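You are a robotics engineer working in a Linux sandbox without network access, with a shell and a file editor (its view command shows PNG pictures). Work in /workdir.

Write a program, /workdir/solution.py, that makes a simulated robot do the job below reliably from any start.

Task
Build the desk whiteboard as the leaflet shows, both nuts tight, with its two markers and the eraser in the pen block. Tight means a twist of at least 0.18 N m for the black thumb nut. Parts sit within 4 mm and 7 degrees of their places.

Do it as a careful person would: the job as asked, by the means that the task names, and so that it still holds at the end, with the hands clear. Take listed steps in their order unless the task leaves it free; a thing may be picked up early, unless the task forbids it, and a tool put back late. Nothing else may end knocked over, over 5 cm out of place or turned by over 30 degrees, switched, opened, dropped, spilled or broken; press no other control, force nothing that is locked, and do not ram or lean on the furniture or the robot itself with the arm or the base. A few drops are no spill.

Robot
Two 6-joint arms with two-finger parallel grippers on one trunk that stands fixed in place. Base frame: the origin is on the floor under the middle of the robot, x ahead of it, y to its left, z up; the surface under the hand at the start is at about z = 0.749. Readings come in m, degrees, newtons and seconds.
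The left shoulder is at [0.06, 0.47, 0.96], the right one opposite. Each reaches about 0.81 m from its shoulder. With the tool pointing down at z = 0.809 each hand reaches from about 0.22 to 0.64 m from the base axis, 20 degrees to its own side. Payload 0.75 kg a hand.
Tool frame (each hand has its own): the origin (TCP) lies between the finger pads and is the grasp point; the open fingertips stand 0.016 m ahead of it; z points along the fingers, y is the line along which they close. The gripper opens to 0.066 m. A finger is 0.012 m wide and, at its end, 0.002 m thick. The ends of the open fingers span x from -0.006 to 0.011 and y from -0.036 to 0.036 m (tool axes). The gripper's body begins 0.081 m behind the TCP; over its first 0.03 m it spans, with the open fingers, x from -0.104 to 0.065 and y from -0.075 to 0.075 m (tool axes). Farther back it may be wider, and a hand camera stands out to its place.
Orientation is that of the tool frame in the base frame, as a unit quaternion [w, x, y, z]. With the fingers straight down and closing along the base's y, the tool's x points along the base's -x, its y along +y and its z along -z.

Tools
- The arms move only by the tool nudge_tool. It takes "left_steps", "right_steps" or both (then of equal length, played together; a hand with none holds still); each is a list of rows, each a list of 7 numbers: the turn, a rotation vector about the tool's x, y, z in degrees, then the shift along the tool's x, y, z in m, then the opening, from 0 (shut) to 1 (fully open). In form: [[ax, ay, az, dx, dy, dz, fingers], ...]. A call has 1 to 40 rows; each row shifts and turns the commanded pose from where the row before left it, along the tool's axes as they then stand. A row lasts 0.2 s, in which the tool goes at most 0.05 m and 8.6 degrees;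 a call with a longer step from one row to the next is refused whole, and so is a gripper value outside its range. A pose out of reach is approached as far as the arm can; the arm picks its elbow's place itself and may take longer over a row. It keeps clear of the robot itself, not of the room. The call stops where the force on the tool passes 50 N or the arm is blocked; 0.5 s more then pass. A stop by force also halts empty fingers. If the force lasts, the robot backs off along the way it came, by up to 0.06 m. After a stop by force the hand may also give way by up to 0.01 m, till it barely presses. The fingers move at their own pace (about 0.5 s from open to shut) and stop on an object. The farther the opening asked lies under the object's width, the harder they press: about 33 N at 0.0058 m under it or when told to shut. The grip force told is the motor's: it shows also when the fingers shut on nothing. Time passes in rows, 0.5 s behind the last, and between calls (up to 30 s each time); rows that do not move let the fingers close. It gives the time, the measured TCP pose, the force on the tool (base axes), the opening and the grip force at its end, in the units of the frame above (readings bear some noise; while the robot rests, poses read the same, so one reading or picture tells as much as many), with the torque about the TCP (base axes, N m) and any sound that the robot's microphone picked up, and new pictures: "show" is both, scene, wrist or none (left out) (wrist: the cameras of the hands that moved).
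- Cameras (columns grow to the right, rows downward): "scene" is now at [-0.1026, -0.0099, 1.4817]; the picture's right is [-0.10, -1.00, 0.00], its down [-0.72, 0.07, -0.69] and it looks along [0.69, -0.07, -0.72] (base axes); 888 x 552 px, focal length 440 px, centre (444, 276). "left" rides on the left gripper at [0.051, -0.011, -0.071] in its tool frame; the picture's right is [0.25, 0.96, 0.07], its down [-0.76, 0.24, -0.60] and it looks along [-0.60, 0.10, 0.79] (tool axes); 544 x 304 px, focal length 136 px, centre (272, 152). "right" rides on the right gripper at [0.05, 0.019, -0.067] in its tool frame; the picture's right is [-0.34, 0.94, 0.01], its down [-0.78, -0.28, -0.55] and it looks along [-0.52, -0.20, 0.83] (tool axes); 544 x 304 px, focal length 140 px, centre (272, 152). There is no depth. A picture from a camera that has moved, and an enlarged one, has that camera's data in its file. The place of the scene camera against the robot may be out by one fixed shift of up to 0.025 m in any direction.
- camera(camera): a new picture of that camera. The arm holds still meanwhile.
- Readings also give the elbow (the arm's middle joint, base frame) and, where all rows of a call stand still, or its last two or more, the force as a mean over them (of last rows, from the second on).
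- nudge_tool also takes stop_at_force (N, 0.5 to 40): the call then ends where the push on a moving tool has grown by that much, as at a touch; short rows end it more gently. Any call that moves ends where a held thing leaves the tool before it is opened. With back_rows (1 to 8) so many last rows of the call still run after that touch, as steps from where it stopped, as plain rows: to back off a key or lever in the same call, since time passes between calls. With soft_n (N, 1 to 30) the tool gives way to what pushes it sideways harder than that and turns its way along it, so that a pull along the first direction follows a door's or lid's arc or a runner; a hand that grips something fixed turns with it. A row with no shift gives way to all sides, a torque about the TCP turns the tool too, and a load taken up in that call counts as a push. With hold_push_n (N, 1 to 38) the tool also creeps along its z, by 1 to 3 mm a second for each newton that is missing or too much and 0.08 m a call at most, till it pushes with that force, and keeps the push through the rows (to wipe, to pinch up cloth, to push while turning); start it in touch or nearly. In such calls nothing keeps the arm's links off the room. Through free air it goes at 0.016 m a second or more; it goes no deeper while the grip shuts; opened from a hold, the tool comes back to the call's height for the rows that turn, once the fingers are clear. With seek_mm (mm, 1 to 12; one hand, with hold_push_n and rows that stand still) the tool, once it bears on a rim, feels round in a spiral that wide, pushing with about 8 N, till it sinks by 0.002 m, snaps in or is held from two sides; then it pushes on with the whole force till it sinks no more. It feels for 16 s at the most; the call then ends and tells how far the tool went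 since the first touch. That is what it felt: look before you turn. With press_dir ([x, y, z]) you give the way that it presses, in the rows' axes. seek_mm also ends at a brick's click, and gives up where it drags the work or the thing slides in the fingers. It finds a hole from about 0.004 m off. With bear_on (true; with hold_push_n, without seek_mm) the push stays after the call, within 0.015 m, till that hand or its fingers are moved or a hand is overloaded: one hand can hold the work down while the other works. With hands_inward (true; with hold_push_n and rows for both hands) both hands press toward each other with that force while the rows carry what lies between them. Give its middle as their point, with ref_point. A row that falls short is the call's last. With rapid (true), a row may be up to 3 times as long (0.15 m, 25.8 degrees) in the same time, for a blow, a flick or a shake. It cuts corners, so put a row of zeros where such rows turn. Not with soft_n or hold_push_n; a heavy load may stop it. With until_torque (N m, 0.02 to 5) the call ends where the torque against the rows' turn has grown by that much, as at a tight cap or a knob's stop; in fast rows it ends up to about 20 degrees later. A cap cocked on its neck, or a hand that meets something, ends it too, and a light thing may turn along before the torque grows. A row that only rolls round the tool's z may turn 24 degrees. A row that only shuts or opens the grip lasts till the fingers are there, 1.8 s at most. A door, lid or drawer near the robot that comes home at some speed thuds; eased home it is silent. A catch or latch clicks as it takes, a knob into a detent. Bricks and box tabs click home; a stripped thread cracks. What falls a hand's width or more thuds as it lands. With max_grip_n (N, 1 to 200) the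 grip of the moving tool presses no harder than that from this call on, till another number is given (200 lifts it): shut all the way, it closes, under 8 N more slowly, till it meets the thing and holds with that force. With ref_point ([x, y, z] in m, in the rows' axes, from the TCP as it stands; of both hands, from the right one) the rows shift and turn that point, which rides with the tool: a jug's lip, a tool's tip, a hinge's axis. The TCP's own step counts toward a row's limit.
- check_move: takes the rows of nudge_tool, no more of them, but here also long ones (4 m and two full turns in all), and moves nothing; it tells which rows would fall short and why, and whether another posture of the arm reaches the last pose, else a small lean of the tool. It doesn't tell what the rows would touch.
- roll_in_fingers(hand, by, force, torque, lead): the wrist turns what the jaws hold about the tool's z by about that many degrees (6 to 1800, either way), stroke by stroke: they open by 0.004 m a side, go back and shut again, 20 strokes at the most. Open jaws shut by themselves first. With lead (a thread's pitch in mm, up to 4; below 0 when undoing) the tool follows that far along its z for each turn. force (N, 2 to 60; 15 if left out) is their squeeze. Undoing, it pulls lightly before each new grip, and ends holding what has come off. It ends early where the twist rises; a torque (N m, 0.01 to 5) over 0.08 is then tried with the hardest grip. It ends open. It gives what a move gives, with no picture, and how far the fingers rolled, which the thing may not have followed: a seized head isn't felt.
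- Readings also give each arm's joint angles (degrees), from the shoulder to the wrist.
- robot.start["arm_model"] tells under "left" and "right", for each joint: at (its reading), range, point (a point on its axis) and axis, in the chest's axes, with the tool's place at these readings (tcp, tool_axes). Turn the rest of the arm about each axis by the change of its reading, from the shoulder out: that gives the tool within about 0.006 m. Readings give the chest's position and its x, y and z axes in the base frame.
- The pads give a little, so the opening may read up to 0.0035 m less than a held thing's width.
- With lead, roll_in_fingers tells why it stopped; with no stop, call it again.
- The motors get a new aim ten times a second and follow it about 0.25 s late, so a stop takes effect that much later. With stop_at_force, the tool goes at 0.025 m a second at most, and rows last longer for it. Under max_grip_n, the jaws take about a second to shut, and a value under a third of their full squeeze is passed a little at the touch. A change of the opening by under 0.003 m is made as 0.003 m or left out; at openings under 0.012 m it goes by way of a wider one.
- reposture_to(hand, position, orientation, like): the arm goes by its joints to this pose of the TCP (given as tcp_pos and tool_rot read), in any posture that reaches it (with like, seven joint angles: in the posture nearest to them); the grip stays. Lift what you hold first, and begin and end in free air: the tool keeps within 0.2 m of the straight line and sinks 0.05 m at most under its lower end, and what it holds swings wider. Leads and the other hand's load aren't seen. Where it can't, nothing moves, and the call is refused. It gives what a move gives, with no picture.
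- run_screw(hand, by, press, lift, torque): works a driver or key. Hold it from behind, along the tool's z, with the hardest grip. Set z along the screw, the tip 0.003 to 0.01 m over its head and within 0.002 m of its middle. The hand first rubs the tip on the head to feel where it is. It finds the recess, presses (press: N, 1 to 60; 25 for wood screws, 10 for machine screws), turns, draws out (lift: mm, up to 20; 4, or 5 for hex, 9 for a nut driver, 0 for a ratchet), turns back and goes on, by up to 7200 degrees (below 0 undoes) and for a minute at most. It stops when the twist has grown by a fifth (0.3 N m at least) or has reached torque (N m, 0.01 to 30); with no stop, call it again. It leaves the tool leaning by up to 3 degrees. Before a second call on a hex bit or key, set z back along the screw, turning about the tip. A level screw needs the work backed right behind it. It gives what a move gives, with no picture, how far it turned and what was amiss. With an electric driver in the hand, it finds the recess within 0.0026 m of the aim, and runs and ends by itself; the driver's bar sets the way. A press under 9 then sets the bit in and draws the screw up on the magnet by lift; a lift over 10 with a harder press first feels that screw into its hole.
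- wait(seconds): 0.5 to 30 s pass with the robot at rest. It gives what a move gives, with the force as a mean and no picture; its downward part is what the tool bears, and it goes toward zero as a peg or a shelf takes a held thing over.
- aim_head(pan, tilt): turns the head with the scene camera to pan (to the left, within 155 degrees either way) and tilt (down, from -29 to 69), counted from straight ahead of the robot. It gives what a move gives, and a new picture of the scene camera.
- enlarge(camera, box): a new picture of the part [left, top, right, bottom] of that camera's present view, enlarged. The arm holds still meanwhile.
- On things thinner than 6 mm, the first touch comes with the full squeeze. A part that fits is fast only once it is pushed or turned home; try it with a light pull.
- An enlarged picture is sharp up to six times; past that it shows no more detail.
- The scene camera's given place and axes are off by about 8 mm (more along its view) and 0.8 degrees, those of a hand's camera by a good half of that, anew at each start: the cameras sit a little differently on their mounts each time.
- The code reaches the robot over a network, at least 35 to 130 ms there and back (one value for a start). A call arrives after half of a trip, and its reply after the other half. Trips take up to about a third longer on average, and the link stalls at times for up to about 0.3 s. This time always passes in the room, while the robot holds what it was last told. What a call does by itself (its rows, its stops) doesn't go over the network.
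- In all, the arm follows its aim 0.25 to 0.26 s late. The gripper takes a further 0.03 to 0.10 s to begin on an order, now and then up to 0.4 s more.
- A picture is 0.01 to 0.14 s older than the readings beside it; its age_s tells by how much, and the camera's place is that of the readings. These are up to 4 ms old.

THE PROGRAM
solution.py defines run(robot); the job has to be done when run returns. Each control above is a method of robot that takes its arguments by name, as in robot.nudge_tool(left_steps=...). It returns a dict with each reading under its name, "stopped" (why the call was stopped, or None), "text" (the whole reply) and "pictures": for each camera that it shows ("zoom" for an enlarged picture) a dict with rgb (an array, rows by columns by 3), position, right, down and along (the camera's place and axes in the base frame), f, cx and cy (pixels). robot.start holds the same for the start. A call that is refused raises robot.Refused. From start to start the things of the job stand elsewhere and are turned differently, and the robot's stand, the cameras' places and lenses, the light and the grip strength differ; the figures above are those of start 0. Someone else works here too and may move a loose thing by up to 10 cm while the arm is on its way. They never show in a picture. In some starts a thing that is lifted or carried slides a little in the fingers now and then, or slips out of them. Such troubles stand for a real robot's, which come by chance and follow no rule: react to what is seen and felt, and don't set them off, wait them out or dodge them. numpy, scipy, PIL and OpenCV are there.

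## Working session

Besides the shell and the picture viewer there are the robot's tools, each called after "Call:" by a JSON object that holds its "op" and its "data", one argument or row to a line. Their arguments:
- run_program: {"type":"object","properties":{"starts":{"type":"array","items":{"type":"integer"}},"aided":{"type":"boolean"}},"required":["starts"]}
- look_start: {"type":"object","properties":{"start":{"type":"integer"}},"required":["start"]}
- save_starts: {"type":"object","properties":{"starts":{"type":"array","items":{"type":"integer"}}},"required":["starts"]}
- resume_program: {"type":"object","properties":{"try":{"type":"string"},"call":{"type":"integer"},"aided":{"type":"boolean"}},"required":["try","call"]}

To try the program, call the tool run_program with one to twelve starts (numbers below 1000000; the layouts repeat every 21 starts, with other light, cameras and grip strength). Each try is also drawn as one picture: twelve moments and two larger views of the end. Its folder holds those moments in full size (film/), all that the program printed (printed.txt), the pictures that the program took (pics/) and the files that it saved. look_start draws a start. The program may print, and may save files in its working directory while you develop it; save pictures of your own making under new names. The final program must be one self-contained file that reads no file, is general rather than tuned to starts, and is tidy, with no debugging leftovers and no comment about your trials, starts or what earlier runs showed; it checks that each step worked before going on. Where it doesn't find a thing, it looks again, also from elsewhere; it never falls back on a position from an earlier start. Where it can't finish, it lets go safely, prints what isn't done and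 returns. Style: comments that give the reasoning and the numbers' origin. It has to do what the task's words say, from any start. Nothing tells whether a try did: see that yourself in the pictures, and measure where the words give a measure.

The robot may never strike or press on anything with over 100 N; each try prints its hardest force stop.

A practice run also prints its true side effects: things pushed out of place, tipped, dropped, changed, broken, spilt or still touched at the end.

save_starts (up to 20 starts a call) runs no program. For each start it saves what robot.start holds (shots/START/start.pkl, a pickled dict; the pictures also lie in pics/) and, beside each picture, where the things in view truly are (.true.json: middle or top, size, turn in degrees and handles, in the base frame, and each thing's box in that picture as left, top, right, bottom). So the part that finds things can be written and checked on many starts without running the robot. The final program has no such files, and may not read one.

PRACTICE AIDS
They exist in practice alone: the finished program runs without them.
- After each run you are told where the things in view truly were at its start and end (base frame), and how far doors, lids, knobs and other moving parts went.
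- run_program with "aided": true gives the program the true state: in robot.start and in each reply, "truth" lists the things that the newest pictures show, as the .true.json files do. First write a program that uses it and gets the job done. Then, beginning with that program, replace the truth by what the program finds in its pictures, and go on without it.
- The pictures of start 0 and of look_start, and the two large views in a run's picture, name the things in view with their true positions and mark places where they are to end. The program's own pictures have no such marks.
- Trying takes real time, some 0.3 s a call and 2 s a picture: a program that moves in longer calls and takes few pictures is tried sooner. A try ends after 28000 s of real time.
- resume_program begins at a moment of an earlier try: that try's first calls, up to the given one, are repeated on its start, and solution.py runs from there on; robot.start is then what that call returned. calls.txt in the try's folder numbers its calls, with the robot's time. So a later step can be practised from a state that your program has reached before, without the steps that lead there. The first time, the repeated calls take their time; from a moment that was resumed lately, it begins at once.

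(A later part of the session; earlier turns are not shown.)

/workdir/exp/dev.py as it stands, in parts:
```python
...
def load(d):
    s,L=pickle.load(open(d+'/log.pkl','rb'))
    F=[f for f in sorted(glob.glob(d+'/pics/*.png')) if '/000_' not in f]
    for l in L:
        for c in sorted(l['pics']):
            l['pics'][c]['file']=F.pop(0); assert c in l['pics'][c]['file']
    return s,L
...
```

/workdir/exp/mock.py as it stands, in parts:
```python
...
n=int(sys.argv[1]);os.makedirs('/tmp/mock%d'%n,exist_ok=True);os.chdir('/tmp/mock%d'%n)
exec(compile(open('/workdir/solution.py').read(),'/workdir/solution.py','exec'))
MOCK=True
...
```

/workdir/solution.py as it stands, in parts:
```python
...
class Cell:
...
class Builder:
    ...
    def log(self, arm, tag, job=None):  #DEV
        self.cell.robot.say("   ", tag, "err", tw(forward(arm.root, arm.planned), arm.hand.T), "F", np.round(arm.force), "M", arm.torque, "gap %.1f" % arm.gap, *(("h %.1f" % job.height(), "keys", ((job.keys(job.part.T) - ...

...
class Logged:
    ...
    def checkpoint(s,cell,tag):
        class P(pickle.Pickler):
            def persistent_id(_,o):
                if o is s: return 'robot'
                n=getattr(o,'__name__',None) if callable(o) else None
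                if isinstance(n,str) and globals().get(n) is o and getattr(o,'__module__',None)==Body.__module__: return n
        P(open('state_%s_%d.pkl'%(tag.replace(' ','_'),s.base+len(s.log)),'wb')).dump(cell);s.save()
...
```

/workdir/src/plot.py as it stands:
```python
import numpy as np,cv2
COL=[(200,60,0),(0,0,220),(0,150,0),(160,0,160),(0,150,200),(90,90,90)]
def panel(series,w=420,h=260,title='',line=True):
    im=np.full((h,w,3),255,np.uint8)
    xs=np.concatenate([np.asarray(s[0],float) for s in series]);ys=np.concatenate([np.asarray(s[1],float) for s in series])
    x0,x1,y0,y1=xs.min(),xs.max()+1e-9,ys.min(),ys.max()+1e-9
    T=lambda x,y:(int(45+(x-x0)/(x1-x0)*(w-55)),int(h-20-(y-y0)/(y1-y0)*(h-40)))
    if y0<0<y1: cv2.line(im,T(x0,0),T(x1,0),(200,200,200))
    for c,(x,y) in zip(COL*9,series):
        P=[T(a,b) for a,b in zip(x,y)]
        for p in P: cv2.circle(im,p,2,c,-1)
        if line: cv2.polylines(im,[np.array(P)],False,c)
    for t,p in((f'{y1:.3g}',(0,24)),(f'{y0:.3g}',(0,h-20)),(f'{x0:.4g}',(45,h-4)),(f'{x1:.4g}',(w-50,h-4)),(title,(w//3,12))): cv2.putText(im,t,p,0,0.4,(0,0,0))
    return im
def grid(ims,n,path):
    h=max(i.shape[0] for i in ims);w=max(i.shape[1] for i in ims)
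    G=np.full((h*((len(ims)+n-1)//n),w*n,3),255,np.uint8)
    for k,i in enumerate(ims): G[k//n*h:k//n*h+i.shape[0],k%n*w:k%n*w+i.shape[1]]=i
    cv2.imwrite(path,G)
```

```bash
cd /workdir && cat src/g_plan.py exp/devrun.py exp/e11.py x.sh
```

```text
# ----------------------------------------------------------------------------
# Choosing grips. The frame stands at the edge of the arms' reach, so the hands
# have to lean, and a part can often not be built in with the grip (or the arm)
# that takes it up. It then changes hands in the air.
# ----------------------------------------------------------------------------
HOVER = 30.0          # a part is brought this high over where it goes in, and measured there
HANDS_APART = 14.0
ROOMY, SNUG = 15.0, 9.0       # how much wider than a part the fingers are to take it, and to let it go
# Tool axes for closing along a part's x, y or z, before it is leant about that line.
CLOSING = {"x": rz(90 * DEG) @ ry(math.pi), "y": ry(math.pi), "z": rx(90 * DEG) @ ry(90 * DEG)}


class Grips:
    """The ways to hold a part: tool poses in its frame (turns x grips), with widths and costs."""

    def __init__(self, part):
        scale, rows = part.shape.scale, []
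        for closing, width, point, cost in GRIP_POINTS[part.recipe]:
            for lean, roll in itertools.product(range(0, 360, 15), (0, math.pi)):
                T = pose(scale * np.array(point), CLOSING[closing] @ ry(lean * DEG) @ rz(roll)) @ pose(-PAD)
                rows.append((T, scale * width, cost))
        T, self.width, self.cost = (np.array(column) for column in zip(*rows))
        self.turns = np.array([turned_about(np.eye(4), part.shape.middle * EZ, R) for R in TURNS[part.recipe]])
        self.T = self.turns[:, None] @ T


def along_y(closing, width, z, ys, reach, cost=0.0):
    """Grip points along a part; one that is reach off the middle costs 1, as the weight then twists it."""
    return [(closing, width, (0, y, z), cost + (y / reach) ** 2) for y in ys]


GRIP_POINTS = {
    post_shape: [(c, 18, (0, 0, z), ((z - 110) / 60) ** 2) for c in "xy" for z in (45, 80, 110, 140, 175)],
    rail_shape: [p for c in "xz" for p in along_y(c, RAIL, RAIL / 2, (0, 20, 40, 65), 40)],
    cork_shape: along_y("x", 6, CORK - 11, (0, 25, 50, 75, 105), 50) + along_y("z", CORK, CORK / 2, (0, 20, 40, 60), 35),
    panel_shape: along_y("x", 6, PANEL - 11, (0, 25, 50, 75), 35),
    bar_shape: along_y("x", 20, BAR / 2, (0, 15, 45, 70), 35) + along_y("z", BAR, BAR / 2, (0, 15, 45), 35, 1),
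    sign_shape: along_y("x", 12.3, 25, (0, 18, 34), 30) + along_y("z", 27, 22.5, (0, 12), 30, 0.5),
    nut_shape: [("y", 26, (0, 0, 9.5), 0)],
    block_shape: along_y("x", 36, 18, (0, 30, -30, 55, -55, 75, -75, 90, -90), 50),
    marker_shape: [("y", 13.3, (0, 0, z), abs(z - 75) / 30) for z in (50, 78, 98)],
    eraser_shape: (along_y("x", 25.6, 22, (0, 18), 20) + along_y("y", 59.6, 22, (0,), 20, 1)
                   + along_y("z", 32, 16, (0, 18), 20, 0.5)),
}
# The turns that leave a part as good as it was.
ONE_WAY, TWO_WAYS = [np.eye(3)], [np.eye(3), rz(math.pi)]
FOUR_WAYS, ROUND = TWO_WAYS + [rx(math.pi), ry(math.pi)], [rz(k * 15 * DEG) for k in range(24)]
TURNS = {post_shape: ONE_WAY, rail_shape: FOUR_WAYS, cork_shape: FOUR_WAYS, panel_shape: FOUR_WAYS,
         bar_shape: TWO_WAYS, sign_shape: TWO_WAYS, nut_shape: ROUND, block_shape: ONE_WAY,
         marker_shape: ROUND, eraser_shape: TWO_WAYS}


def rate(arm, ways, gaps, fixed, flips=SIDES, least=1.5):
    """Cost (inf: no good) and first posture of each way, which is a few tool poses along one movement."""
    shape, ways = ways.shape[:-3], ways.reshape((-1,) + ways.shape[-3:])
    gaps = np.broadcast_to(gaps, shape).ravel()
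    best, first = np.full(len(ways), np.inf), np.zeros((len(ways), 6))
    for flip in flips:
        q = backward(arm.base, ways, flip)
        spare, room = ease(q).min(1), np.full(len(q), least + 12.0)
        swing = np.abs(np.diff(q, axis=1)).max((1, 2))
        left = np.flatnonzero((spare > 2) & (swing < 50 * DEG))
        for k in range(q.shape[1])[::-1]:
            boxes = arm_boxes(arm.base, q[left, k], gaps[left])
            extra = 0 if k else 4        # free travel ends at the first pose, some millimetres off
            room[left] = np.minimum(room[left], clearance(boxes, fixed, least + 12 + extra) - extra)
            left = left[room[left] > least]
        left = left[np.minimum(own_room(q[left, 0]), own_room(q[left, -1])) > 3]
        cost = 12 / spare[left] + 5 / (room[left] - least + 1) + swing[left] + 0.3 * (flip < 0)
        better = cost < best[left]
        best[left[better]], first[left[better]] = cost[better], q[left[better], 0]
    return best.reshape(shape), first.reshape(shape + (6,))


def best_of(cost):
    return np.unravel_index(np.argmin(cost), cost.shape)


class Plan:
    """What each grip on a part is worth to each arm, for taking it up and for building it in."""

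    def __init__(self, cell, job):
        self.cell, self.job, self.part = cell, job, job.part
        self.grips = grips = Grips(job.part)
        self.fixed = cell.obstacles(without=[job.part])
        self.own = placed(np.eye(4), job.part.shape.hulls)
        self.cost = np.where(clearance(hand_boxes(grips.T[0], grips.width + ROOMY), self.own) > 5, grips.cost, np.inf)
        self.building = {arm: self.cost + self.rate_building(arm, grips.T, grips.width)[0].min(0) for arm in cell.arms}

    def stand_off(self, T, width):
        """Where the hand waits before these grips: far enough back for the errors of free travel."""
        by = np.full(T.shape[:-2] + (1,), 42.0)
        for _ in range(4):
            by += 15 * (clearance(hand_boxes(back(T, by), width + ROOMY), self.own) < 12).reshape(by.shape)
        return back(T, by)

    def rate_building(self, arm, T, width):
        """Cost, first posture and the best of the job's ways to end (height over the seat, pitch)."""
        job, shape = self.job, T.shape[:-2]
        best, first, end = np.full(shape, np.inf), np.zeros(shape + (6,)), np.zeros(shape + (2,))
        away = inverse(T[0]) @ self.stand_off(T[0], width)
        for low, pitch, dislike in job.endings():
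            way = [job.guide(h, low, pitch) @ T for h in np.linspace(job.depth + HOVER, low, 3 + int(job.depth / 50))]
            way = np.stack(way[:-1] + [way[-1] @ away, back(way[-1], 20), way[-1]], -3)
            cost, q = job.rate(arm, way, np.minimum(width + SNUG, OPEN), self.fixed)
            better = cost + dislike < best
            best[better], first[better], end[better] = cost[better] + dislike, q[better], (low, pitch)
        return best, first, end

    def rate_taking(self, arm):
        T = self.part.T @ self.grips.T
        off = self.part.T @ self.grips.turns[:, None] @ self.stand_off(self.grips.T[0], self.grips.width)
        way = np.stack([off, up(T, self.job.lift), back(T, 15), T], -3)
        cost, q = rate(arm, way, np.minimum(self.grips.width + ROOMY, OPEN), self.fixed)
        return cost + self.cost, q

    def meeting(self, giver, held, width, worth):
        """The best hand-over from these grips: (cost, which of them, taker's grip, width, both postures)."""
        taker = self.cell.other(giver)
        good = np.flatnonzero(worth < min(worth.min() + 5, np.inf))
        turn, grip = (k.ravel() for k in np.meshgrid(range(len(self.grips.turns)), good))
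        T, widths = self.grips.T[turn, grip], self.grips.width[grip]
        leaving = joined([hand_boxes(back(held, by), width + ROOMY) for by in (0, 25, 50)])
        apart = np.minimum(*(clearance(hand_boxes(back(T, by), widths + ROOMY), leaving, 40) for by in (0, 35)))
        order = np.argsort(np.where(apart > HANDS_APART, worth[grip] + 40 / np.maximum(apart, 1), np.inf))
        for k in order[:min(6, (apart > HANDS_APART).sum())]:
            found = self.meeting_place(giver, taker, (held, T[k]), (width + ROOMY, widths[k] + ROOMY))
            if found:
                return 4 + worth[grip[k]] + 40 / apart[k] + 0.3 * found[0], T[k], widths[k], found[1:]
        return np.inf, None, None, None

    def meeting_place(self, giver, taker, grips, gaps, count=1200):
        # High over the desk, between the arms, in any attitude.
        R = Rotation.random(count, RANDOM).as_matrix()
        middle = RANDOM.uniform((360, -80, 1030), (470, 80, 1150), (count, 3))
        H = poses(middle - R @ (grips[0] + grips[1])[:3, 3] / 2, R)
        # A long part is measured best when it lies across the scene camera's view.
        along = H[:, :3, np.argmax(self.part.shape.high - self.part.shape.low)]
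        cost, postures = 4 * (along * unit(middle - self.cell.eye.T[:3, 3])).sum(1) ** 2, []
        for arm, G, gap in zip((giver, taker), grips, gaps):
            way = [H @ G, H @ self.stand_off(G, gap - ROOMY)]
            own, q = rate(arm, np.stack(way if arm is giver else way[::-1], -3), gap, self.fixed, least=25)
            # Turning the forearm over takes time, and a hand that points up hides nothing but strains nothing either.
            cost, postures = cost + own + 0.3 * np.abs(q[:, 3]) + 0.1 * np.abs(q[:, 5]), postures + [q]
            keep = np.isfinite(cost)
            H, cost, postures = H[keep], cost[keep], [q[keep] for q in postures]
        for k in np.argsort(cost)[:8]:
            a, b = (arm_boxes(arm.base, q[k], gap) for arm, q, gap in zip((giver, taker), postures, gaps))
            if clearance(a, b)[0] > HANDS_APART and clearance(placed(H[k], self.part.shape.hulls), self.fixed)[0] > 25:
                return cost[k], postures[0][k], postures[1][k]
        return None

    def onward(self, arm, held, width, patient):
        """A hand-over that leads on from a grip; if patient, also by way of a grip that is then handed back."""
        found = self.meeting(arm, held, width, self.building[self.cell.other(arm)])
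        worth = self.cost + RANDOM.uniform(0, 2, len(self.cost))
        for _ in range(12 if patient and found[0] == np.inf else 0):
            cost, *between = self.meeting(arm, held, width, worth)
            if cost < np.inf:
                cost += self.onward(self.cell.other(arm), *between[:2], False)[0]
            if cost < found[0]:
                found = (cost, *between)
            worth = self.cost + RANDOM.uniform(0, 4, len(self.cost))
        return found

    def first_grip(self, shun):
        """The arm, grip, width and posture to take the part up with; shun(arm, grips) adds to their cost."""
        options, rated = [], []
        for arm in self.cell.arms:
            cost, q = self.rate_taking(arm)
            cost = cost + shun(arm, self.grips.T)
            k = best_of(cost + self.building[arm])
            options.append(((cost + self.building[arm])[k], arm, k, q[k]))
            rated += [(cost[k], arm, k, q[k]) for k in zip(*np.nonzero(np.isfinite(cost)))]
        rated.sort(key=lambda option: option[0])
        for patient in (False, True) if self.job.CHANGES_HANDS else ():
            least = 6.5 + min(b.min() for b in self.building.values()) + 7 * patient
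            for cost, arm, k, q in rated[:4 if patient else 30]:
                if cost + least < min(option[0] for option in options):
                    cost += self.onward(arm, self.grips.T[k], self.grips.width[k[1]], patient)[0]
                    options.append((cost, arm, k, q))
        cost, arm, k, q = min(options, key=lambda option: option[0])
        self.cell.robot.say("  plan", self.part.name, "direct", np.array([o[0] for o in options[:2]]), "take", "%.1f" % (rated + [[np.inf]])[0][0], "build", np.array([b.min() for b in self.building.values()]), "best %.1f" % cost, arm.name, self.grips.T[k][:3, 3], "z", self.grips.T[k][:3, 2], "y", self.grips.T[k][:3, 1])  #DEV
        if cost == np.inf:
            raise Setback(f"no grip on the {self.part.name} leads to its place")
        return arm, self.grips.T[k], self.grips.width[k[1]], q

import pickle,time,os,json,sys,traceback,glob
np.set_printoptions(precision=2,suppress=True,linewidth=200)
def draw(fit,pic,k=1,gamma=0.7):
    im=np.clip(255*(pic.rgb[...,::-1]/255.)**gamma,0,255).astype(np.uint8);im=cv2.resize(im,None,fx=k,fy=k,interpolation=cv2.INTER_CUBIC)
    for p in (fit.probes if fit else []):
        if p.picture is pic:
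            for uv,a in zip(p.uv,p.agreement()):
                cv2.circle(im,tuple(int(x) for x in np.rint(((uv+.5)*k-.5)*8)),8,(0,255,0) if a>.5 else (0,200,255) if a>.2 else (0,0,255),-1,cv2.LINE_AA,3)
    return im
def tw(A,B): return twist_between(A,B)*[1,1,1,1/DEG,1/DEG,1/DEG]
class Logged:
    def __init__(s,robot):
        s._r=robot;s.start=robot.start;s.Refused=robot.Refused;s.log=[];s.tag='';s.extra={};s.out=open('out.txt','w');s.t=0;s.truth=[];s.t0=time.time();s.base=0;s.cell=None
        os.makedirs('fit',exist_ok=True)
    def say(s,*a):
        print('[%d t%.0f w%.0f c%.0f]'%(s.base+len(s.log),s.t,time.time()-s.t0,time.process_time()),*a,file=s.out);s.out.flush()
    def fitlog(s,tag,fit,pics,text=''):
        if fit: s.say('  fit',tag,'sup %.2f %d'%fit.support(),text)
        ims=[draw(fit,p) for p in pics];ims=[cv2.resize(i,(700,int(700*i.shape[0]/i.shape[1])),interpolation=cv2.INTER_AREA if i.shape[1]>700 else cv2.INTER_CUBIC) for i in ims]
        G=np.zeros((436*((len(ims)+1)//2),1400 if len(ims)>1 else 700,3),np.uint8)
        for k,i in enumerate(ims): G[k//2*436:k//2*436+min(436,i.shape[0]),k%2*700:k%2*700+700]=i[:436]
        cv2.imwrite('fit/%04d_%s.jpg'%(s.base+len(s.log),tag.replace(' ','_')),G,[cv2.IMWRITE_JPEG_QUALITY,85])
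    def __getattr__(s,name):
        f=getattr(s._r,name)
        def call(**k):
            t0=time.time();r=f(**k);s.t=r.get('t',s.t);s.last=r
            s.log.append(dict(n=s.base+len(s.log)+1,name=name,tag=s.tag,args=k,extra=dict(s.extra),r={a:b for a,b in r.items() if a!='pictures'},dt=time.time()-t0,pics={c:{a:b for a,b in p.items() if a!='rgb'} for c,p in r.get('pictures',{}).items()}))
            if r.get('truth'): s.truth=r['truth']
            odd=[l for l in r['text'].split('\n') if l and not l.startswith(('t:','left_','right_','chest','head pan','left joints','right joints','taken')) and 'of its own' not in l]
            if odd: s.say('  !!',name,odd)
            return r
        return call
    def save(s): pickle.dump(({a:({c:{x:y for x,y in p.items() if x!='rgb'} for c,p in b.items()} if a=='pictures' else b) for a,b in s.start.items()},s.log),open('log.pkl','wb'))
    def checkpoint(s,cell,tag):
        class P(pickle.Pickler):
            def persistent_id(_,o):
                if o is s: return 'robot'
                n=getattr(o,'__name__',None) if callable(o) else None
                if isinstance(n,str) and globals().get(n) is o and getattr(o,'__module__',None)==Body.__module__: return n
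        P(open('state_%s_%d.pkl'%(tag.replace(' ','_'),s.base+len(s.log)),'wb')).dump(cell);s.save()
    def restore(s,path):
        class U(pickle.Unpickler):
            def persistent_load(_,n): return s if n=='robot' else globals()[n]
        s.base=int(path.split('_')[-1][:-4]);return U(open(path,'rb')).load()
KIND={'grooved post':'post','cross rail':'rail','cork strip':'cork','white panel':'panel','top bar':'bar','yellow sign':'sign','pen block':'block','slim blue marker':'marker','slim red marker':'marker','green eraser':'eraser','black thumb nut':'nut'}
def true_pose(t):
    return pose([t['centre'][0]*1e3,t['centre'][1]*1e3,t['foot_top_z'][0]*1e3],rz((t['yaw']+(-90 if 'post' in t['name'] else 90))*DEG))
def cheat(cell,T):
    f=[t for t in T if 'foot' in t['name']][0];sc=[t for t in T if 'framing' in t['name']][0]['size'][0]/.76
    E=cell.eye.T;cell.rescale(sc);cell.foot.T=true_pose(f);cell.eye.T=E
    for t in T:
        if t['name'] in KIND and t['tilt']<2:
            k=KIND[t['name']];p=Part(t['name'].replace('slim ','') if k=='marker' else k,globals()[k+'_shape'],sc,cell.foot);p.T=true_pose(t);p.found=True;cell.parts.append(p)
def aided_start(R):
    c=Cell(R);cheat(c,R.start['truth'])
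    for a in c.arms: c.park(a)
    F=c.foot.T;r=R.aim_head(pan=math.degrees(math.atan2(F[1,3],F[0,3]+100)),tilt=45);c.eye.T=camera_pose(r['pictures']['scene'])
    c.parts=[];cheat(c,R.start['truth']+[t for t in r['truth'] if not any(t['name']==u['name'] and norm(np.subtract(t['centre'],u['centre']))<.01 for u in R.start['truth'])])
    B=c.things();p=c.snap(c.eye,c.spot(-60,0,30),1.7)
    Fit([p],B,B,{c.eye:spread(15,1.2)},tries=24)
    P=[c.snap(c.eye,c.spot(-60,y,30),3) for y in (200,-200)];f=Fit(P,B,B,{c.eye:spread(3,.3)})
    for b in B[2:]: Fit(P,[b],B,{b:spread([1,1,.05],[.1,.1,.6])},tries=4)
    f=Fit(P,B,B,{c.eye:spread(3,.3)});R.fitlog('scene',f,P)
    c.calibration=Calibration(c);R.say('foot vs truth',tw(F,c.foot.T),c.scale)
    for a in c.arms: c.tour(a,lambda p:None);R.say('foot vs truth',tw(F,c.foot.T),c.scale,'zero',a.zero/DEG,'sd',np.sqrt(np.diag(c.calibration.doubt(a)))*[1,1,1,57,57,57])
    R.checkpoint(c,'cal');return c
def run(robot):
    R=Logged(robot)
    try: main(R)
    except Exception as e: R.say('CRASH',repr(e),' < '.join('%s:%d'%(f.name,f.lineno) for f in traceback.extract_tb(e.__traceback__)[::-1]))
    R.save()
def report(R,b,name):
    p=b.done[name];T=[t for t in R.truth if KIND.get(t['name'])==p.name.split()[-1]]
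    if T:
        t=min(T,key=lambda t:norm(np.array(t['centre'])*1e3-p.middle));F=[t for t in R.truth if 'foot' in t['name']]
        F=true_pose(F[0]) if F else b.cell.foot.T
        R.say('  TRUE',name,apply(inverse(F),np.array(t['centre'])*1e3)/b.cell.scale,'z',(np.array(t['foot_top_z'])*1e3-F[2,3])/b.cell.scale,'tilt',t['tilt'],'mine',apply(inverse(b.cell.foot.T),p.middle)/b.cell.scale)
def main(R):
    b=R.restore(glob.glob('/workdir/runs/016_start8/state_red*')[0]);c=b.cell
    kind,Kind,mates,place=STEPS['right nut'];part=min((p for p in c.parts if p.name==kind),key=lambda p:p.T[0,3])
    job=Kind(c,part,[b.done[m] for m in mates],place);plan=Plan(c,job)
    for a in c.arms: plan.building[a]=plan.building[a]+np.where(plan.grips.T[0][:,2,2]<-.99,0,np.inf)
    b.take(job,plan);arm=b.holder(part)
    cost,q,end=plan.rate_building(arm,plan.grips.turns@inverse(part.local),arm.gap);k=np.argmin(cost);part.local=part.local@inverse(plan.grips.turns[k])
    c.go(arm,q[k])
    tool=lambda h:job.seat(h)@inverse(part.local)
    def tr():
        c.robot.fitlog('nut',None,[c.snap(arm.camera,corners(part),3),c.snap(c.eye,corners(part))])
        R.say('TRUTH',[{a:v for a,v in t.items() if a not in('box','name')} for t in R.truth if 'nut' in t['name'] and t['centre'][2]>.9])
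    b.aim_at_seat(job,arm,1.5,2.5);arm.follow(arm.line(tool(job.depth+10),5),.4);b.aim_at_seat(job,arm,.6,.6)
    arm.arrive(tool(job.depth+3),-7*EZ,lambda:job.sideways()<1);b.log(arm,'entry',job);R.checkpoint((b,job.part),'entry')
    for h in (9,6,3):
        arm.follow(arm.line(tool(h),2));b.log(arm,'to %d'%h,job);tr()
    R.checkpoint((b,job.part),'on')
    for k in range(12):
        r=R.roll_in_fingers(hand=arm.name,by=360,force=15,lead=1,torque=0.1);R.say(r['text'].split('\n')[-1]);arm.note(r);b.log(arm,'rolled',job);tr()
        if 'twist' in r['text'] or 'tight' in r['text']: break
    R.checkpoint((b,job.part),'rolled')
cat src/[a-i]_*.py exp/devrun.py exp/$1.py > solution.py
python3 -c "import ast;ast.parse(open('solution.py').read())"
```

```bash
cd /workdir && cat runs/017_start8/out.txt | cut -c1-230 | tail -32; ls runs/017_start8 runs/017_start8/fit; ls shots | head -30 | tr '\n' ' '
```

```text
[561 t884 w133 c2]   !! roll_in_fingers ['fingers rolled: 0.0', 'strokes: 0', 'stopped: the jaws are shut, and hold nothing']
[561 t884 w133 c2] stopped: the jaws are shut, and hold nothing
[561 t884 w133 c2]     rolled err [  -8.81  -12.18   -0.47   -2.34    4.49 -102.13] F [-1. -1. -2.] M [ 0.16 -0.24  0.  ] gap 0.0 h 2.7 keys [-11.12 -10.34   0.  ]
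[563 t884 w135 c2] TRUTH []
[564 t886 w137 c2]   !! roll_in_fingers ['fingers rolled: 0.0', 'strokes: 0', 'stopped: the jaws are shut, and hold nothing']
[564 t886 w137 c2] stopped: the jaws are shut, and hold nothing
[564 t886 w137 c2]     rolled err [  -8.81  -12.18   -0.47   -2.34    4.49 -102.13] F [-2. -0. -2.] M [ 0.16 -0.26  0.  ] gap 0.0 h 2.7 keys [-11.12 -10.34   0.  ]
[566 t886 w138 c2] TRUTH []
[567 t888 w140 c2]   !! roll_in_fingers ['fingers rolled: 0.0', 'strokes: 0', 'stopped: the jaws are shut, and hold nothing']
[567 t888 w140 c2] stopped: the jaws are shut, and hold nothing
[567 t888 w140 c2]     rolled err [  -8.81  -12.18   -0.47   -2.34    4.49 -102.13] F [-1. -0. -1.] M [ 0.18 -0.24 -0.03] gap 0.0 h 2.7 keys [-11.12 -10.34   0.  ]
[569 t888 w141 c3] TRUTH []
[570 t891 w142 c3]   !! roll_in_fingers ['fingers rolled: 0.0', 'strokes: 0', 'stopped: the jaws are shut, and hold nothing']
[570 t891 w142 c3] stopped: the jaws are shut, and hold nothing
[570 t891 w142 c3]     rolled err [  -8.81  -12.18   -0.47   -2.34    4.49 -102.13] F [-1.  0. -2.] M [ 0.17 -0.25 -0.03] gap 0.0 h 2.7 keys [-11.12 -10.34   0.  ]
[572 t891 w144 c3] TRUTH []
[573 t893 w145 c3]   !! roll_in_fingers ['fingers rolled: 0.0', 'strokes: 0', 'stopped: the jaws are shut, and hold nothing']
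[573 t893 w145 c3] stopped: the jaws are shut, and hold nothing
[573 t893 w145 c3]     rolled err [  -8.81  -12.18   -0.47   -2.34    4.49 -102.13] F [-0.  0. -1.] M [ 0.18 -0.28 -0.02] gap 0.0 h 2.7 keys [-11.12 -10.34   0.  ]
[575 t893 w146 c3] TRUTH []
[576 t895 w148 c3]   !! roll_in_fingers ['fingers rolled: 0.0', 'strokes: 0', 'stopped: the jaws are shut, and hold nothing']
[576 t895 w148 c3] stopped: the jaws are shut, and hold nothing
[576 t895 w148 c3]     rolled err [  -8.81  -12.18   -0.47   -2.34    4.49 -102.13] F [-1. -0. -2.] M [ 0.14 -0.24  0.01] gap 0.0 h 2.7 keys [-11.12 -10.34   0.  ]
[578 t895 w149 c3] TRUTH []
[579 t898 w151 c3]   !! roll_in_fingers ['fingers rolled: 0.0', 'strokes: 0', 'stopped: the jaws are shut, and hold nothing']
[579 t898 w151 c3] stopped: the jaws are shut, and hold nothing
[579 t898 w151 c3]     rolled err [  -8.81  -12.18   -0.47   -2.34    4.49 -102.13] F [-2.  0. -2.] M [ 0.09 -0.23  0.  ] gap 0.0 h 2.7 keys [-11.12 -10.34   0.  ]
[581 t898 w152 c3] TRUTH []
[582 t900 w153 c3]   !! roll_in_fingers ['fingers rolled: 0.0', 'strokes: 0', 'stopped: the jaws are shut, and hold nothing']
[582 t900 w153 c3] stopped: the jaws are shut, and hold nothing
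[582 t900 w153 c3]     rolled err [  -8.81  -12.18   -0.47   -2.34    4.49 -102.13] F [-2. -0. -2.] M [ 0.12 -0.25 -0.01] gap 0.0 h 2.7 keys [-11.12 -10.34   0.  ]
[584 t900 w155 c3] TRUTH []
runs/017_start8:
calls.txt
film
film.png
fit
log.pkl
out.txt
pics
printed.txt
solution.py
state_entry_539.pkl
state_on_548.pkl
state_rolled_584.pkl

runs/017_start8/fit:
0520_survey_take.jpg
0526_survey_held.jpg
0530_survey_held.jpg
0534_survey_held.jpg
0542_nut.jpg
0545_nut.jpg
0548_nut.jpg
0551_nut.jpg
0554_nut.jpg
0557_nut.jpg
0560_nut.jpg
0563_nut.jpg
0566_nut.jpg
0569_nut.jpg
0572_nut.jpg
0575_nut.jpg
0578_nut.jpg
0581_nut.jpg
0584_nut.jpg
0 1 10 11 12 14 15 16 17 18 19 2 21 22 3 34 4 5 6 7 8 9 
```

```bash
cd /workdir && cat runs/017_start8/out.txt | cut -c1-250 | head -34 | tail -26; python3 show.py 1 1200 'runs/017_start8/fit/0534*' 'runs/017_start8/fit/0548*' 2>&1 | tail -1; cat show.py
```

```text
[526 t802 w18 c1]     usual 0.56 52 rare 0.65 48 merit 8.5 11.1 [-1.93 -0.46  1.96  0.19 -3.45  0.14]
[526 t802 w18 c1]   fit survey held sup 0.65 458 nut 0.56 52 trim[ 0.92 -0.05  0.2   0.02  0.32  0.03]
[526 t802 w18 c1]     slid [ 0.16 -0.13 -0.39 -0.17  2.32  0.01]
[530 t808 w26 c1]     usual 0.50 91 rare 0.50 91 merit 10.6 10.5 [ 0.08 -0.08 -0.08  0.35  0.19 -0.01]
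[530 t808 w27 c2]   fit survey held sup 0.55 536 nut 0.50 91 post 0.31 75 trim[ 0.3   1.65  0.6  -0.31  0.17 -0.07]
[530 t808 w27 c2]     slid [ 0.53  0.22 -0.76  0.14  1.44 -0.01] mates [-0.01  0.03 -0.06 -0.49 -0.09 -0.03]
[534 t810 w31 c2]     usual 0.51 92 rare 0.52 91 merit 11.7 12.5 [ 0.3  -0.17 -0.35  1.03  0.7  -0.04]
[534 t810 w31 c2]   fit survey held sup 0.58 521 nut 0.51 92 post 0.34 57 trim[ 0.21  1.67  0.49 -0.31  0.19 -0.07]
[534 t810 w31 c2]     slid [ 0.27 -0.17 -0.37  0.09  0.23 -0.  ] mates [ 0.01 -0.02  0.04  0.29  0.29  0.03]
[535 t813 w33 c2]     arrive [ 1.09  0.57 -0.07 -0.11  0.01  0.08] bias [ 0.06  0.06  0.02  0.04 -0.05  0.04]
[536 t815 w35 c2]     arrive [-0.31 -1.1  -0.45 -0.07 -0.19 -0.07] bias [ 0.04 -0.03  0.17 -0.   -0.17  0.04]
[537 t816 w37 c2]     arrive [-0.95 -1.62 -0.04 -0.21 -0.09  0.08] bias [ 0.03 -0.14  0.33 -0.08 -0.22  0.  ]
[538 t818 w39 c2]     arrive [-0.41 -1.13  0.71 -0.   -0.    0.09] bias [-0.01 -0.2   0.37 -0.09 -0.2  -0.07]
[539 t820 w41 c2]     arrive [-0.24 -0.09  1.32  0.05  0.07 -0.17] bias [-0.03 -0.21  0.31 -0.06 -0.11 -0.02]
[539 t820 w41 c2]     entry err [-0.24 -0.09  1.32  0.05  0.07 -0.17] F [ 2. -0.  4.] M [-0.22  0.25  0.  ] gap 24.9 h 15.3 keys [-0.27 -0.13  0.  ]
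[540 t822 w44 c2]     to 9 err [ 2.28  2.42  4.08  0.46 -0.82  0.06] F [ 9.  4. 15.] M [-0.2   0.31  0.02] gap 24.9 h 13.1 keys [2.27 2.77 0.  ]
[542 t822 w46 c2] TRUTH [{'centre': [0.463, -0.282, 0.999], 'size': [0.026, 0.026, 0.015], 'yaw': 69.0, 'tilt': 3, 'foot_top_z': [0.99, 1.007]}]
[543 t823 w50 c2]     to 6 err [ 2.78  2.66  7.05  0.65 -1.31  0.03] F [ 9.  3. 18.] M [-0.27  0.32  0.01] gap 24.9 h 13.0 keys [2.89 3.09 0.  ]
[545 t823 w51 c2] TRUTH [{'centre': [0.464, -0.282, 0.999], 'size': [0.026, 0.026, 0.015], 'yaw': 69.0, 'tilt': 3, 'foot_top_z': [0.99, 1.007]}]
[546 t824 w55 c2]     to 3 err [ 2.75  2.78 10.08  0.74 -1.57  0.15] F [ 6.  3. 18.] M [-0.28  0.31 -0.02] gap 24.9 h 13.1 keys [2.93 3.19 0.  ]
[548 t824 w57 c2] TRUTH [{'centre': [0.464, -0.282, 0.999], 'size': [0.026, 0.026, 0.015], 'yaw': 69.0, 'tilt': 3, 'foot_top_z': [0.991, 1.007]}]
[549 t846 w98 c2]   !! roll_in_fingers ['heard: thud', 'fingers rolled: 230.0', 'strokes: 2', 'stopped: the grip shut on nothing']
[549 t846 w98 c2] stopped: the grip shut on nothing
[549 t846 w98 c2]     rolled err [ -7.49 -12.51  -0.05   1.59  -5.49 121.07] F [-2. -0.  0.] M [ 0.2 -0.2  0. ] gap 4.5 h 3.1 keys [-4.47 -8.42  0.  ]
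[551 t846 w100 c2] TRUTH []
[552 t876 w125 c2]   !! roll_in_fingers ['fingers rolled: 0.0', 'strokes: 0', 'stopped: the grip shut on nothing']
ValueError: max() iterable argument is empty
import sys,cv2,glob,os,numpy as np
sys.path.insert(0,'/workdir/src');from plot import grid
# show.py COLS WIDTH pattern[@x0,y0,x1,y1] ...
n,w=int(sys.argv[1]),int(sys.argv[2]);I=[]
for a in sys.argv[3:]:
    a,_,c=a.partition('@')
    for f in sorted(glob.glob(a if a[0] in '/v' else '/workdir/runs/'+a)):
        if f.endswith('json'): continue
        i=cv2.imread(f)
        if c: x0,y0,x1,y1=map(int,c.split(','));i=i[y0:y1,x0:x1]
        if f.endswith('png'): i=(255*(i/255.)**.7).astype(np.uint8)
        I.append(cv2.resize(i,(w,int(w*i.shape[0]/i.shape[1])),interpolation=cv2.INTER_AREA if w<i.shape[1] else cv2.INTER_CUBIC))
if os.path.exists('/workdir/v/p.png'): os.remove('/workdir/v/p.png')
grid(I,n,'/workdir/v/p.png')
```

```bash
cd /workdir && python3 show.py 1 1300 '017_start8/fit/0534*' '017_start8/fit/0548*' 2>&1 | tail -1
```

```text
(no output)
```

View /workdir/v/p.png

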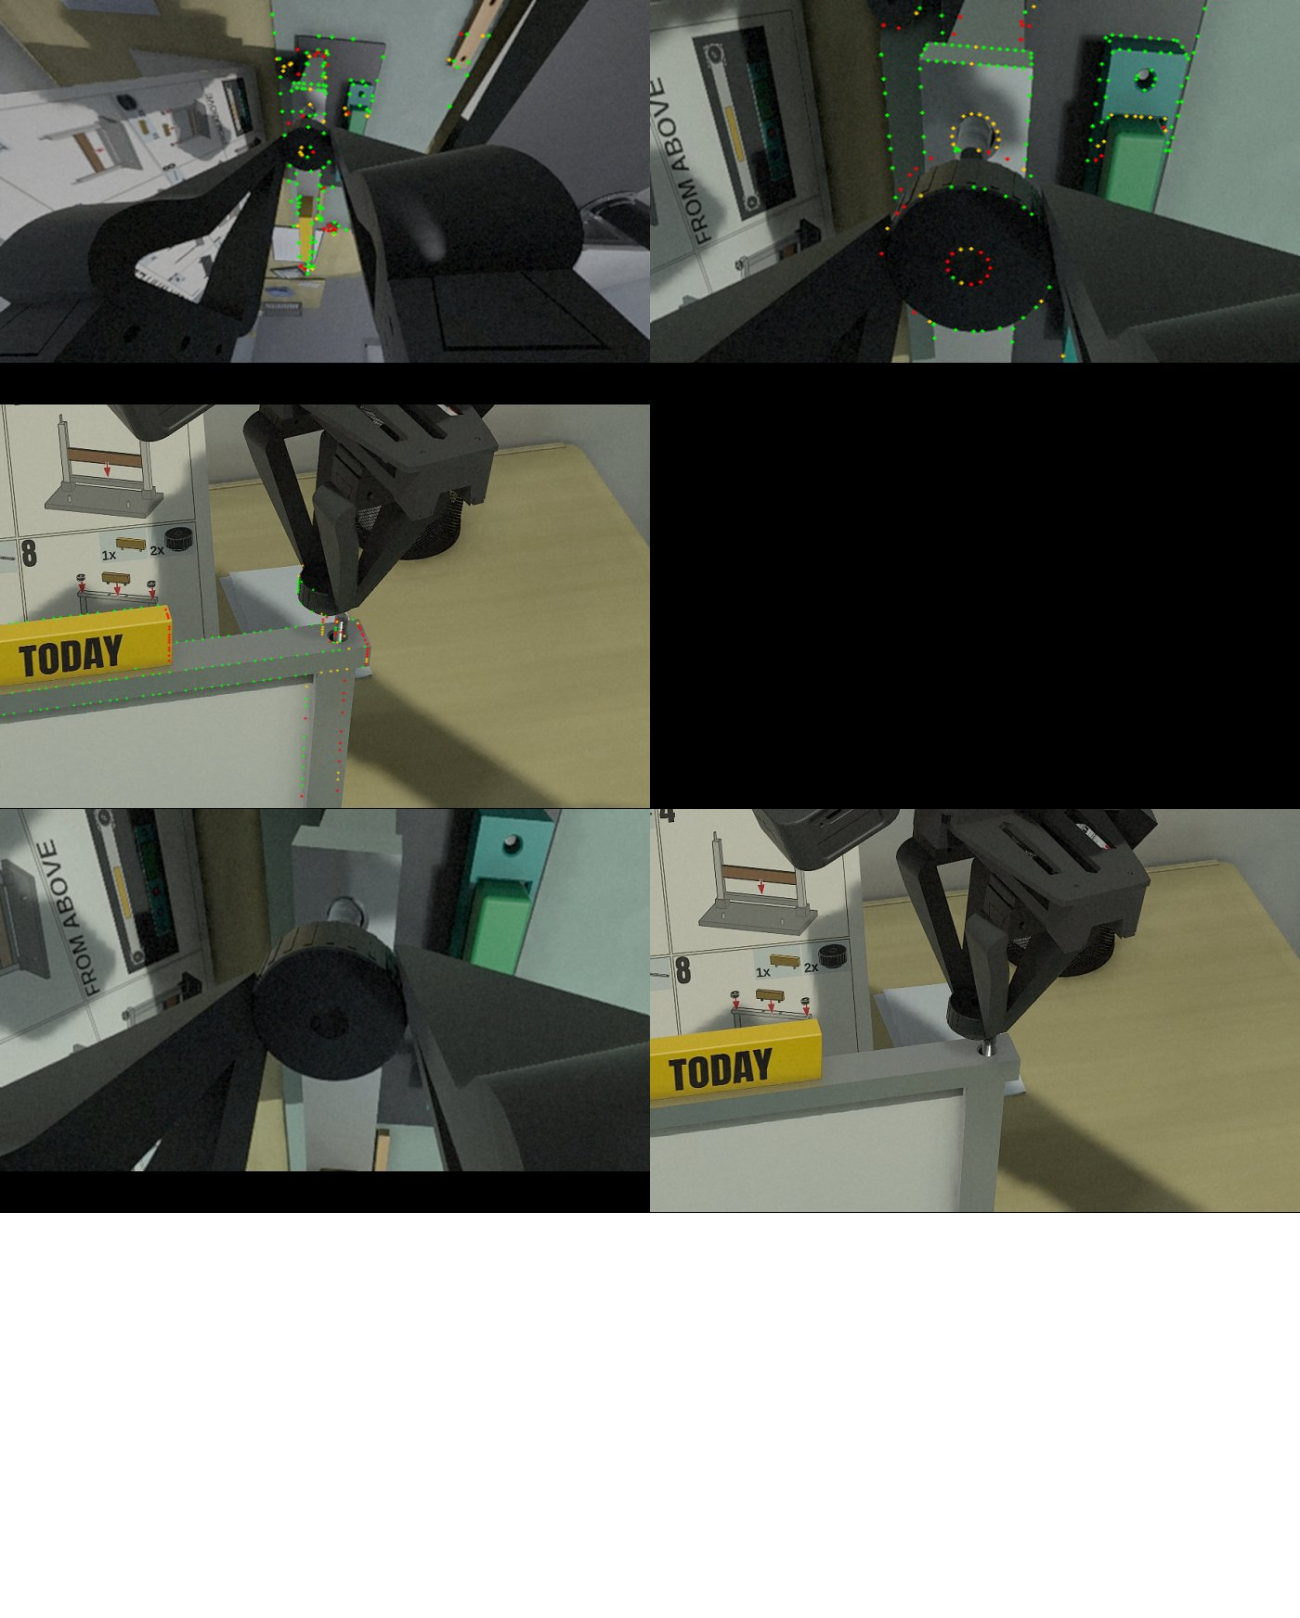

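```bash
cd /workdir
ls runs/016_start8/pics | head -8; ls runs/017_start8/pics | head -6; cat exp/dev.py | head -24; cat exp/sub.py; du -sh runs/016_start8; cat src/d_kinematics.py | grep -n "^def \|^[A-Z_]* *[=,]" | cut -c1-150
```

```text
000_left.json
000_left.png
000_right.json
000_right.png
000_scene.json
000_scene.png
006_scene.json
006_scene.png
567_zoom.json
567_zoom.png
571_zoom.json
571_zoom.png
572_zoom.json
572_zoom.png
import sys,glob,json,pickle,time,os
sys.path.insert(0,'/workdir/src');sys.path.insert(0,'/workdir/exp')
from plot import panel,grid
for _f in sorted(glob.glob('/workdir/src/[a-i]_*.py')): exec(compile(open(_f).read(),_f,'exec'))
np.set_printoptions(precision=2,suppress=True,linewidth=200)
def load(d):
    s,L=pickle.load(open(d+'/log.pkl','rb'))
    F=[f for f in sorted(glob.glob(d+'/pics/*.png')) if '/000_' not in f]
    for l in L:
        for c in sorted(l['pics']):
            l['pics'][c]['file']=F.pop(0); assert c in l['pics'][c]['file']
    return s,L
def pdata(l):
    p=dict(list(l['pics'].values())[0]);p['rgb']=cv2.imread(p['file'])[...,::-1];return p
def camT(p):
    u,_,v=np.linalg.svd(np.array([p['right'],p['down'],p['along']]).T);return pose(np.array(p['position'])*1000,u@v)
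def truth(s,L):
    T=[]
    for r in [s]+[l['r'] for l in L]:
        for t in r.get('truth',[]):
            if 'size' in t and not any(t['name']==u['name'] and t['centre']==u['centre'] for u in T): T.append(t)
    return T
def draw(fit,pic,k=1,gamma=0.7):
    im=np.clip(255*(pic.rgb[...,::-1]/255.)**gamma,0,255).astype(np.uint8);im=cv2.resize(im,None,fx=k,fy=k,interpolation=cv2.INTER_CUBIC)
def sub(p,a,b):
    s=open(p).read();assert s.count(a)>=1,(p,a);open(p,'w').write(s.replace(a,b))
def between(p,a,b,new):
    s=open(p).read();i=s.index(a);j=s.index(b,i) if b else len(s);open(p,'w').write(s[:i]+new+s[j:])
144M	runs/016_start8
7:UPPER, FORE, WRIST, CRANK = 305.85, 300.0, 199.7, 11.227 * DEG
8:LOW = np.array([-175, -104, 2, -175, -105, -175]) * DEG
9:HIGH = np.array([175, 70, 178, 175, 126, 175]) * DEG
10:LEVER = np.array([700, 700, 500, 200, 260, 150.0])     # mm that the hand and its load move per radian
13:def about(axis, angles):
23:def links(root, q):
36:def forward(root, q):
40:def joint_twists(root, q):
48:def backward(root, T, flip):
63:def reach(q):
68:def slack(q):
74:def ease(q):
82:def spans(*rows):
88:def grown(hulls, by):
93:PALM = spans((-21, 21, -77, 77, -100, -73), (-37, 31, -30, 30, -140, -84), (-115, -37, -25, 25, -140, -94),
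95:FINGER = ((-6, 10, 0, 4.5, 8, 16), (-10, 12, 0.5, 10, -4, 8), (-16, 16, 2, 18.5, -22, -4),
97:PAD = np.array([2.5, 0, 12])       # the fingers taper: they pinch with this patch at their tips
98:ARM_HULLS = [spans((-35, 80, -40, 40, -20, 330)), spans((-35, 35, -40, 40, -30, 200)),
100:FINGERS = {side: spans(*[(x0, x1, side * y0, side * y1, z0, z1) for x0, x1, y0, y1, z0, z1 in FINGER])
104:def fingers(gap):
108:def placed(T, hulls):
113:def joined(sets):
117:def boxes_of(bodies):
121:def hand_boxes(tool, gap, more=0.0):
128:def arm_boxes(root, q, gap, load=None, more=0.0):
137:def box_gaps(a, b):
154:def clearance(moving, fixed, enough=30.0):
173:def own_room(q, load=None):
184:def surroundings(scale):
193:TRUNK = spans((-300, 182, -650, 650, 740, 838), (-40, 150, 385, 555, 830, 990), (-40, 150, -555, -385, 830, 990),
197:def route(start, goal, free, exits, tries=250):
```

```bash
cd /workdir && mkdir -p data/cases && cat > exp/playback.py <<'E'
# python3 exp/playback.py RUN : replays a run's own solution.py against its log and dumps every survey as a case
import sys,os,pickle,glob,shutil,cv2,types
run=sys.argv[1];d='/workdir/runs/'+run
s,L=pickle.load(open(d+'/log.pkl','rb'))
F=[f for f in sorted(glob.glob(d+'/pics/*.png'),key=lambda f:(int(os.path.basename(f).split('_')[0]),f))]
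F=F[len(F)-sum(len(l['pics']) for l in L):]
for l in L:
    for c in sorted(l['pics']): l['pics'][c]['file']=F.pop(0);assert c in l['pics'][c]['file']
for c,p in s.get('pictures',{}).items():
    f=d+'/pics/000_%s.png'%c
    if os.path.exists(f): p['rgb']=cv2.imread(f)[...,::-1]
class Play:
    start=s;Refused=KeyError;k=0
    def __getattr__(o,name):
        def call(**a):
            l=L[o.k];o.k+=1;assert l['name']==name,(o.k,l['name'],name)
            return dict(l['r'],pictures={c:dict(p,rgb=cv2.imread(p['file'])[...,::-1]) for c,p in l['pics'].items()})
        return call
os.makedirs('/tmp/pb',exist_ok=True);os.chdir('/tmp/pb')
m=types.ModuleType('sol');sys.modules['sol']=m;exec(compile(open(d+'/solution.py').read(),'sol','exec'),m.__dict__)
m.Logged.fitlog=lambda *a:None;m.Logged.save=lambda s:None
old=m.Cell.survey;P=Play()
def survey(self,priors,views,mishap=None):
    R=self.robot;pics=[]
    for k,v in enumerate(views):
        p=dict(list(L[P.k+k]['pics'].values())[0]);f='/workdir/data/cases/%s_%s'%(run,os.path.basename(p['file']));shutil.copy(p['file'],f);p['file']=f;pics.append((v[0],p))
    truth=[t for k in range(len(views)) for t in L[P.k+k]['r'].get('truth',[])]
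    n=R.base+len(R.log);R.checkpoint((self,priors,pics,mishap,truth),'x');shutil.move('state_x_%d.pkl'%n,'/workdir/data/cases/%s_%04d_%s_%s.pkl'%(run,n,R.tag,list(priors)[0].name.replace(' ','')))
    return old(self,priors,views,mishap)
m.Cell.survey=survey
m.run(P);print(run,P.k,len(L),open('out.txt').read().split('\n')[-2][:150])
E
export OMP_NUM_THREADS=1; for r in 016_start8 016_start1 016_start5 016_start16 017_start8; do python3 exp/playback.py $r; done; ls data/cases/*.pkl | wc -l
```

```text
016_start8 515 515 [515 t785 w54 c54]   TRUE red marker [-35.92  18.44  76.14] z [ 20.02 132.25] tilt 0 mine [-35.65  16.67  75.69]
016_start1 353 353 [353 t569 w37 c37] CRASH Setback('the panel does not go in') lower:1738 < insert:1752 < bring:1784 < step:1790 < main:1874 < run:1861
016_start5 192 192 [192 t285 w25 c25] CRASH Setback('the rail does not go in') lower:1738 < insert:1752 < bring:1784 < step:1790 < main:1874 < run:1861
016_start16 260 260 [260 t397 w27 c27] CRASH Setback('the left arm was stopped: stopped in row 6 (left hand): the held thing left the tool; the commanded pose is now the 
017_start8 69 69 [584 t900 w2 c2] TRUTH []
170
```

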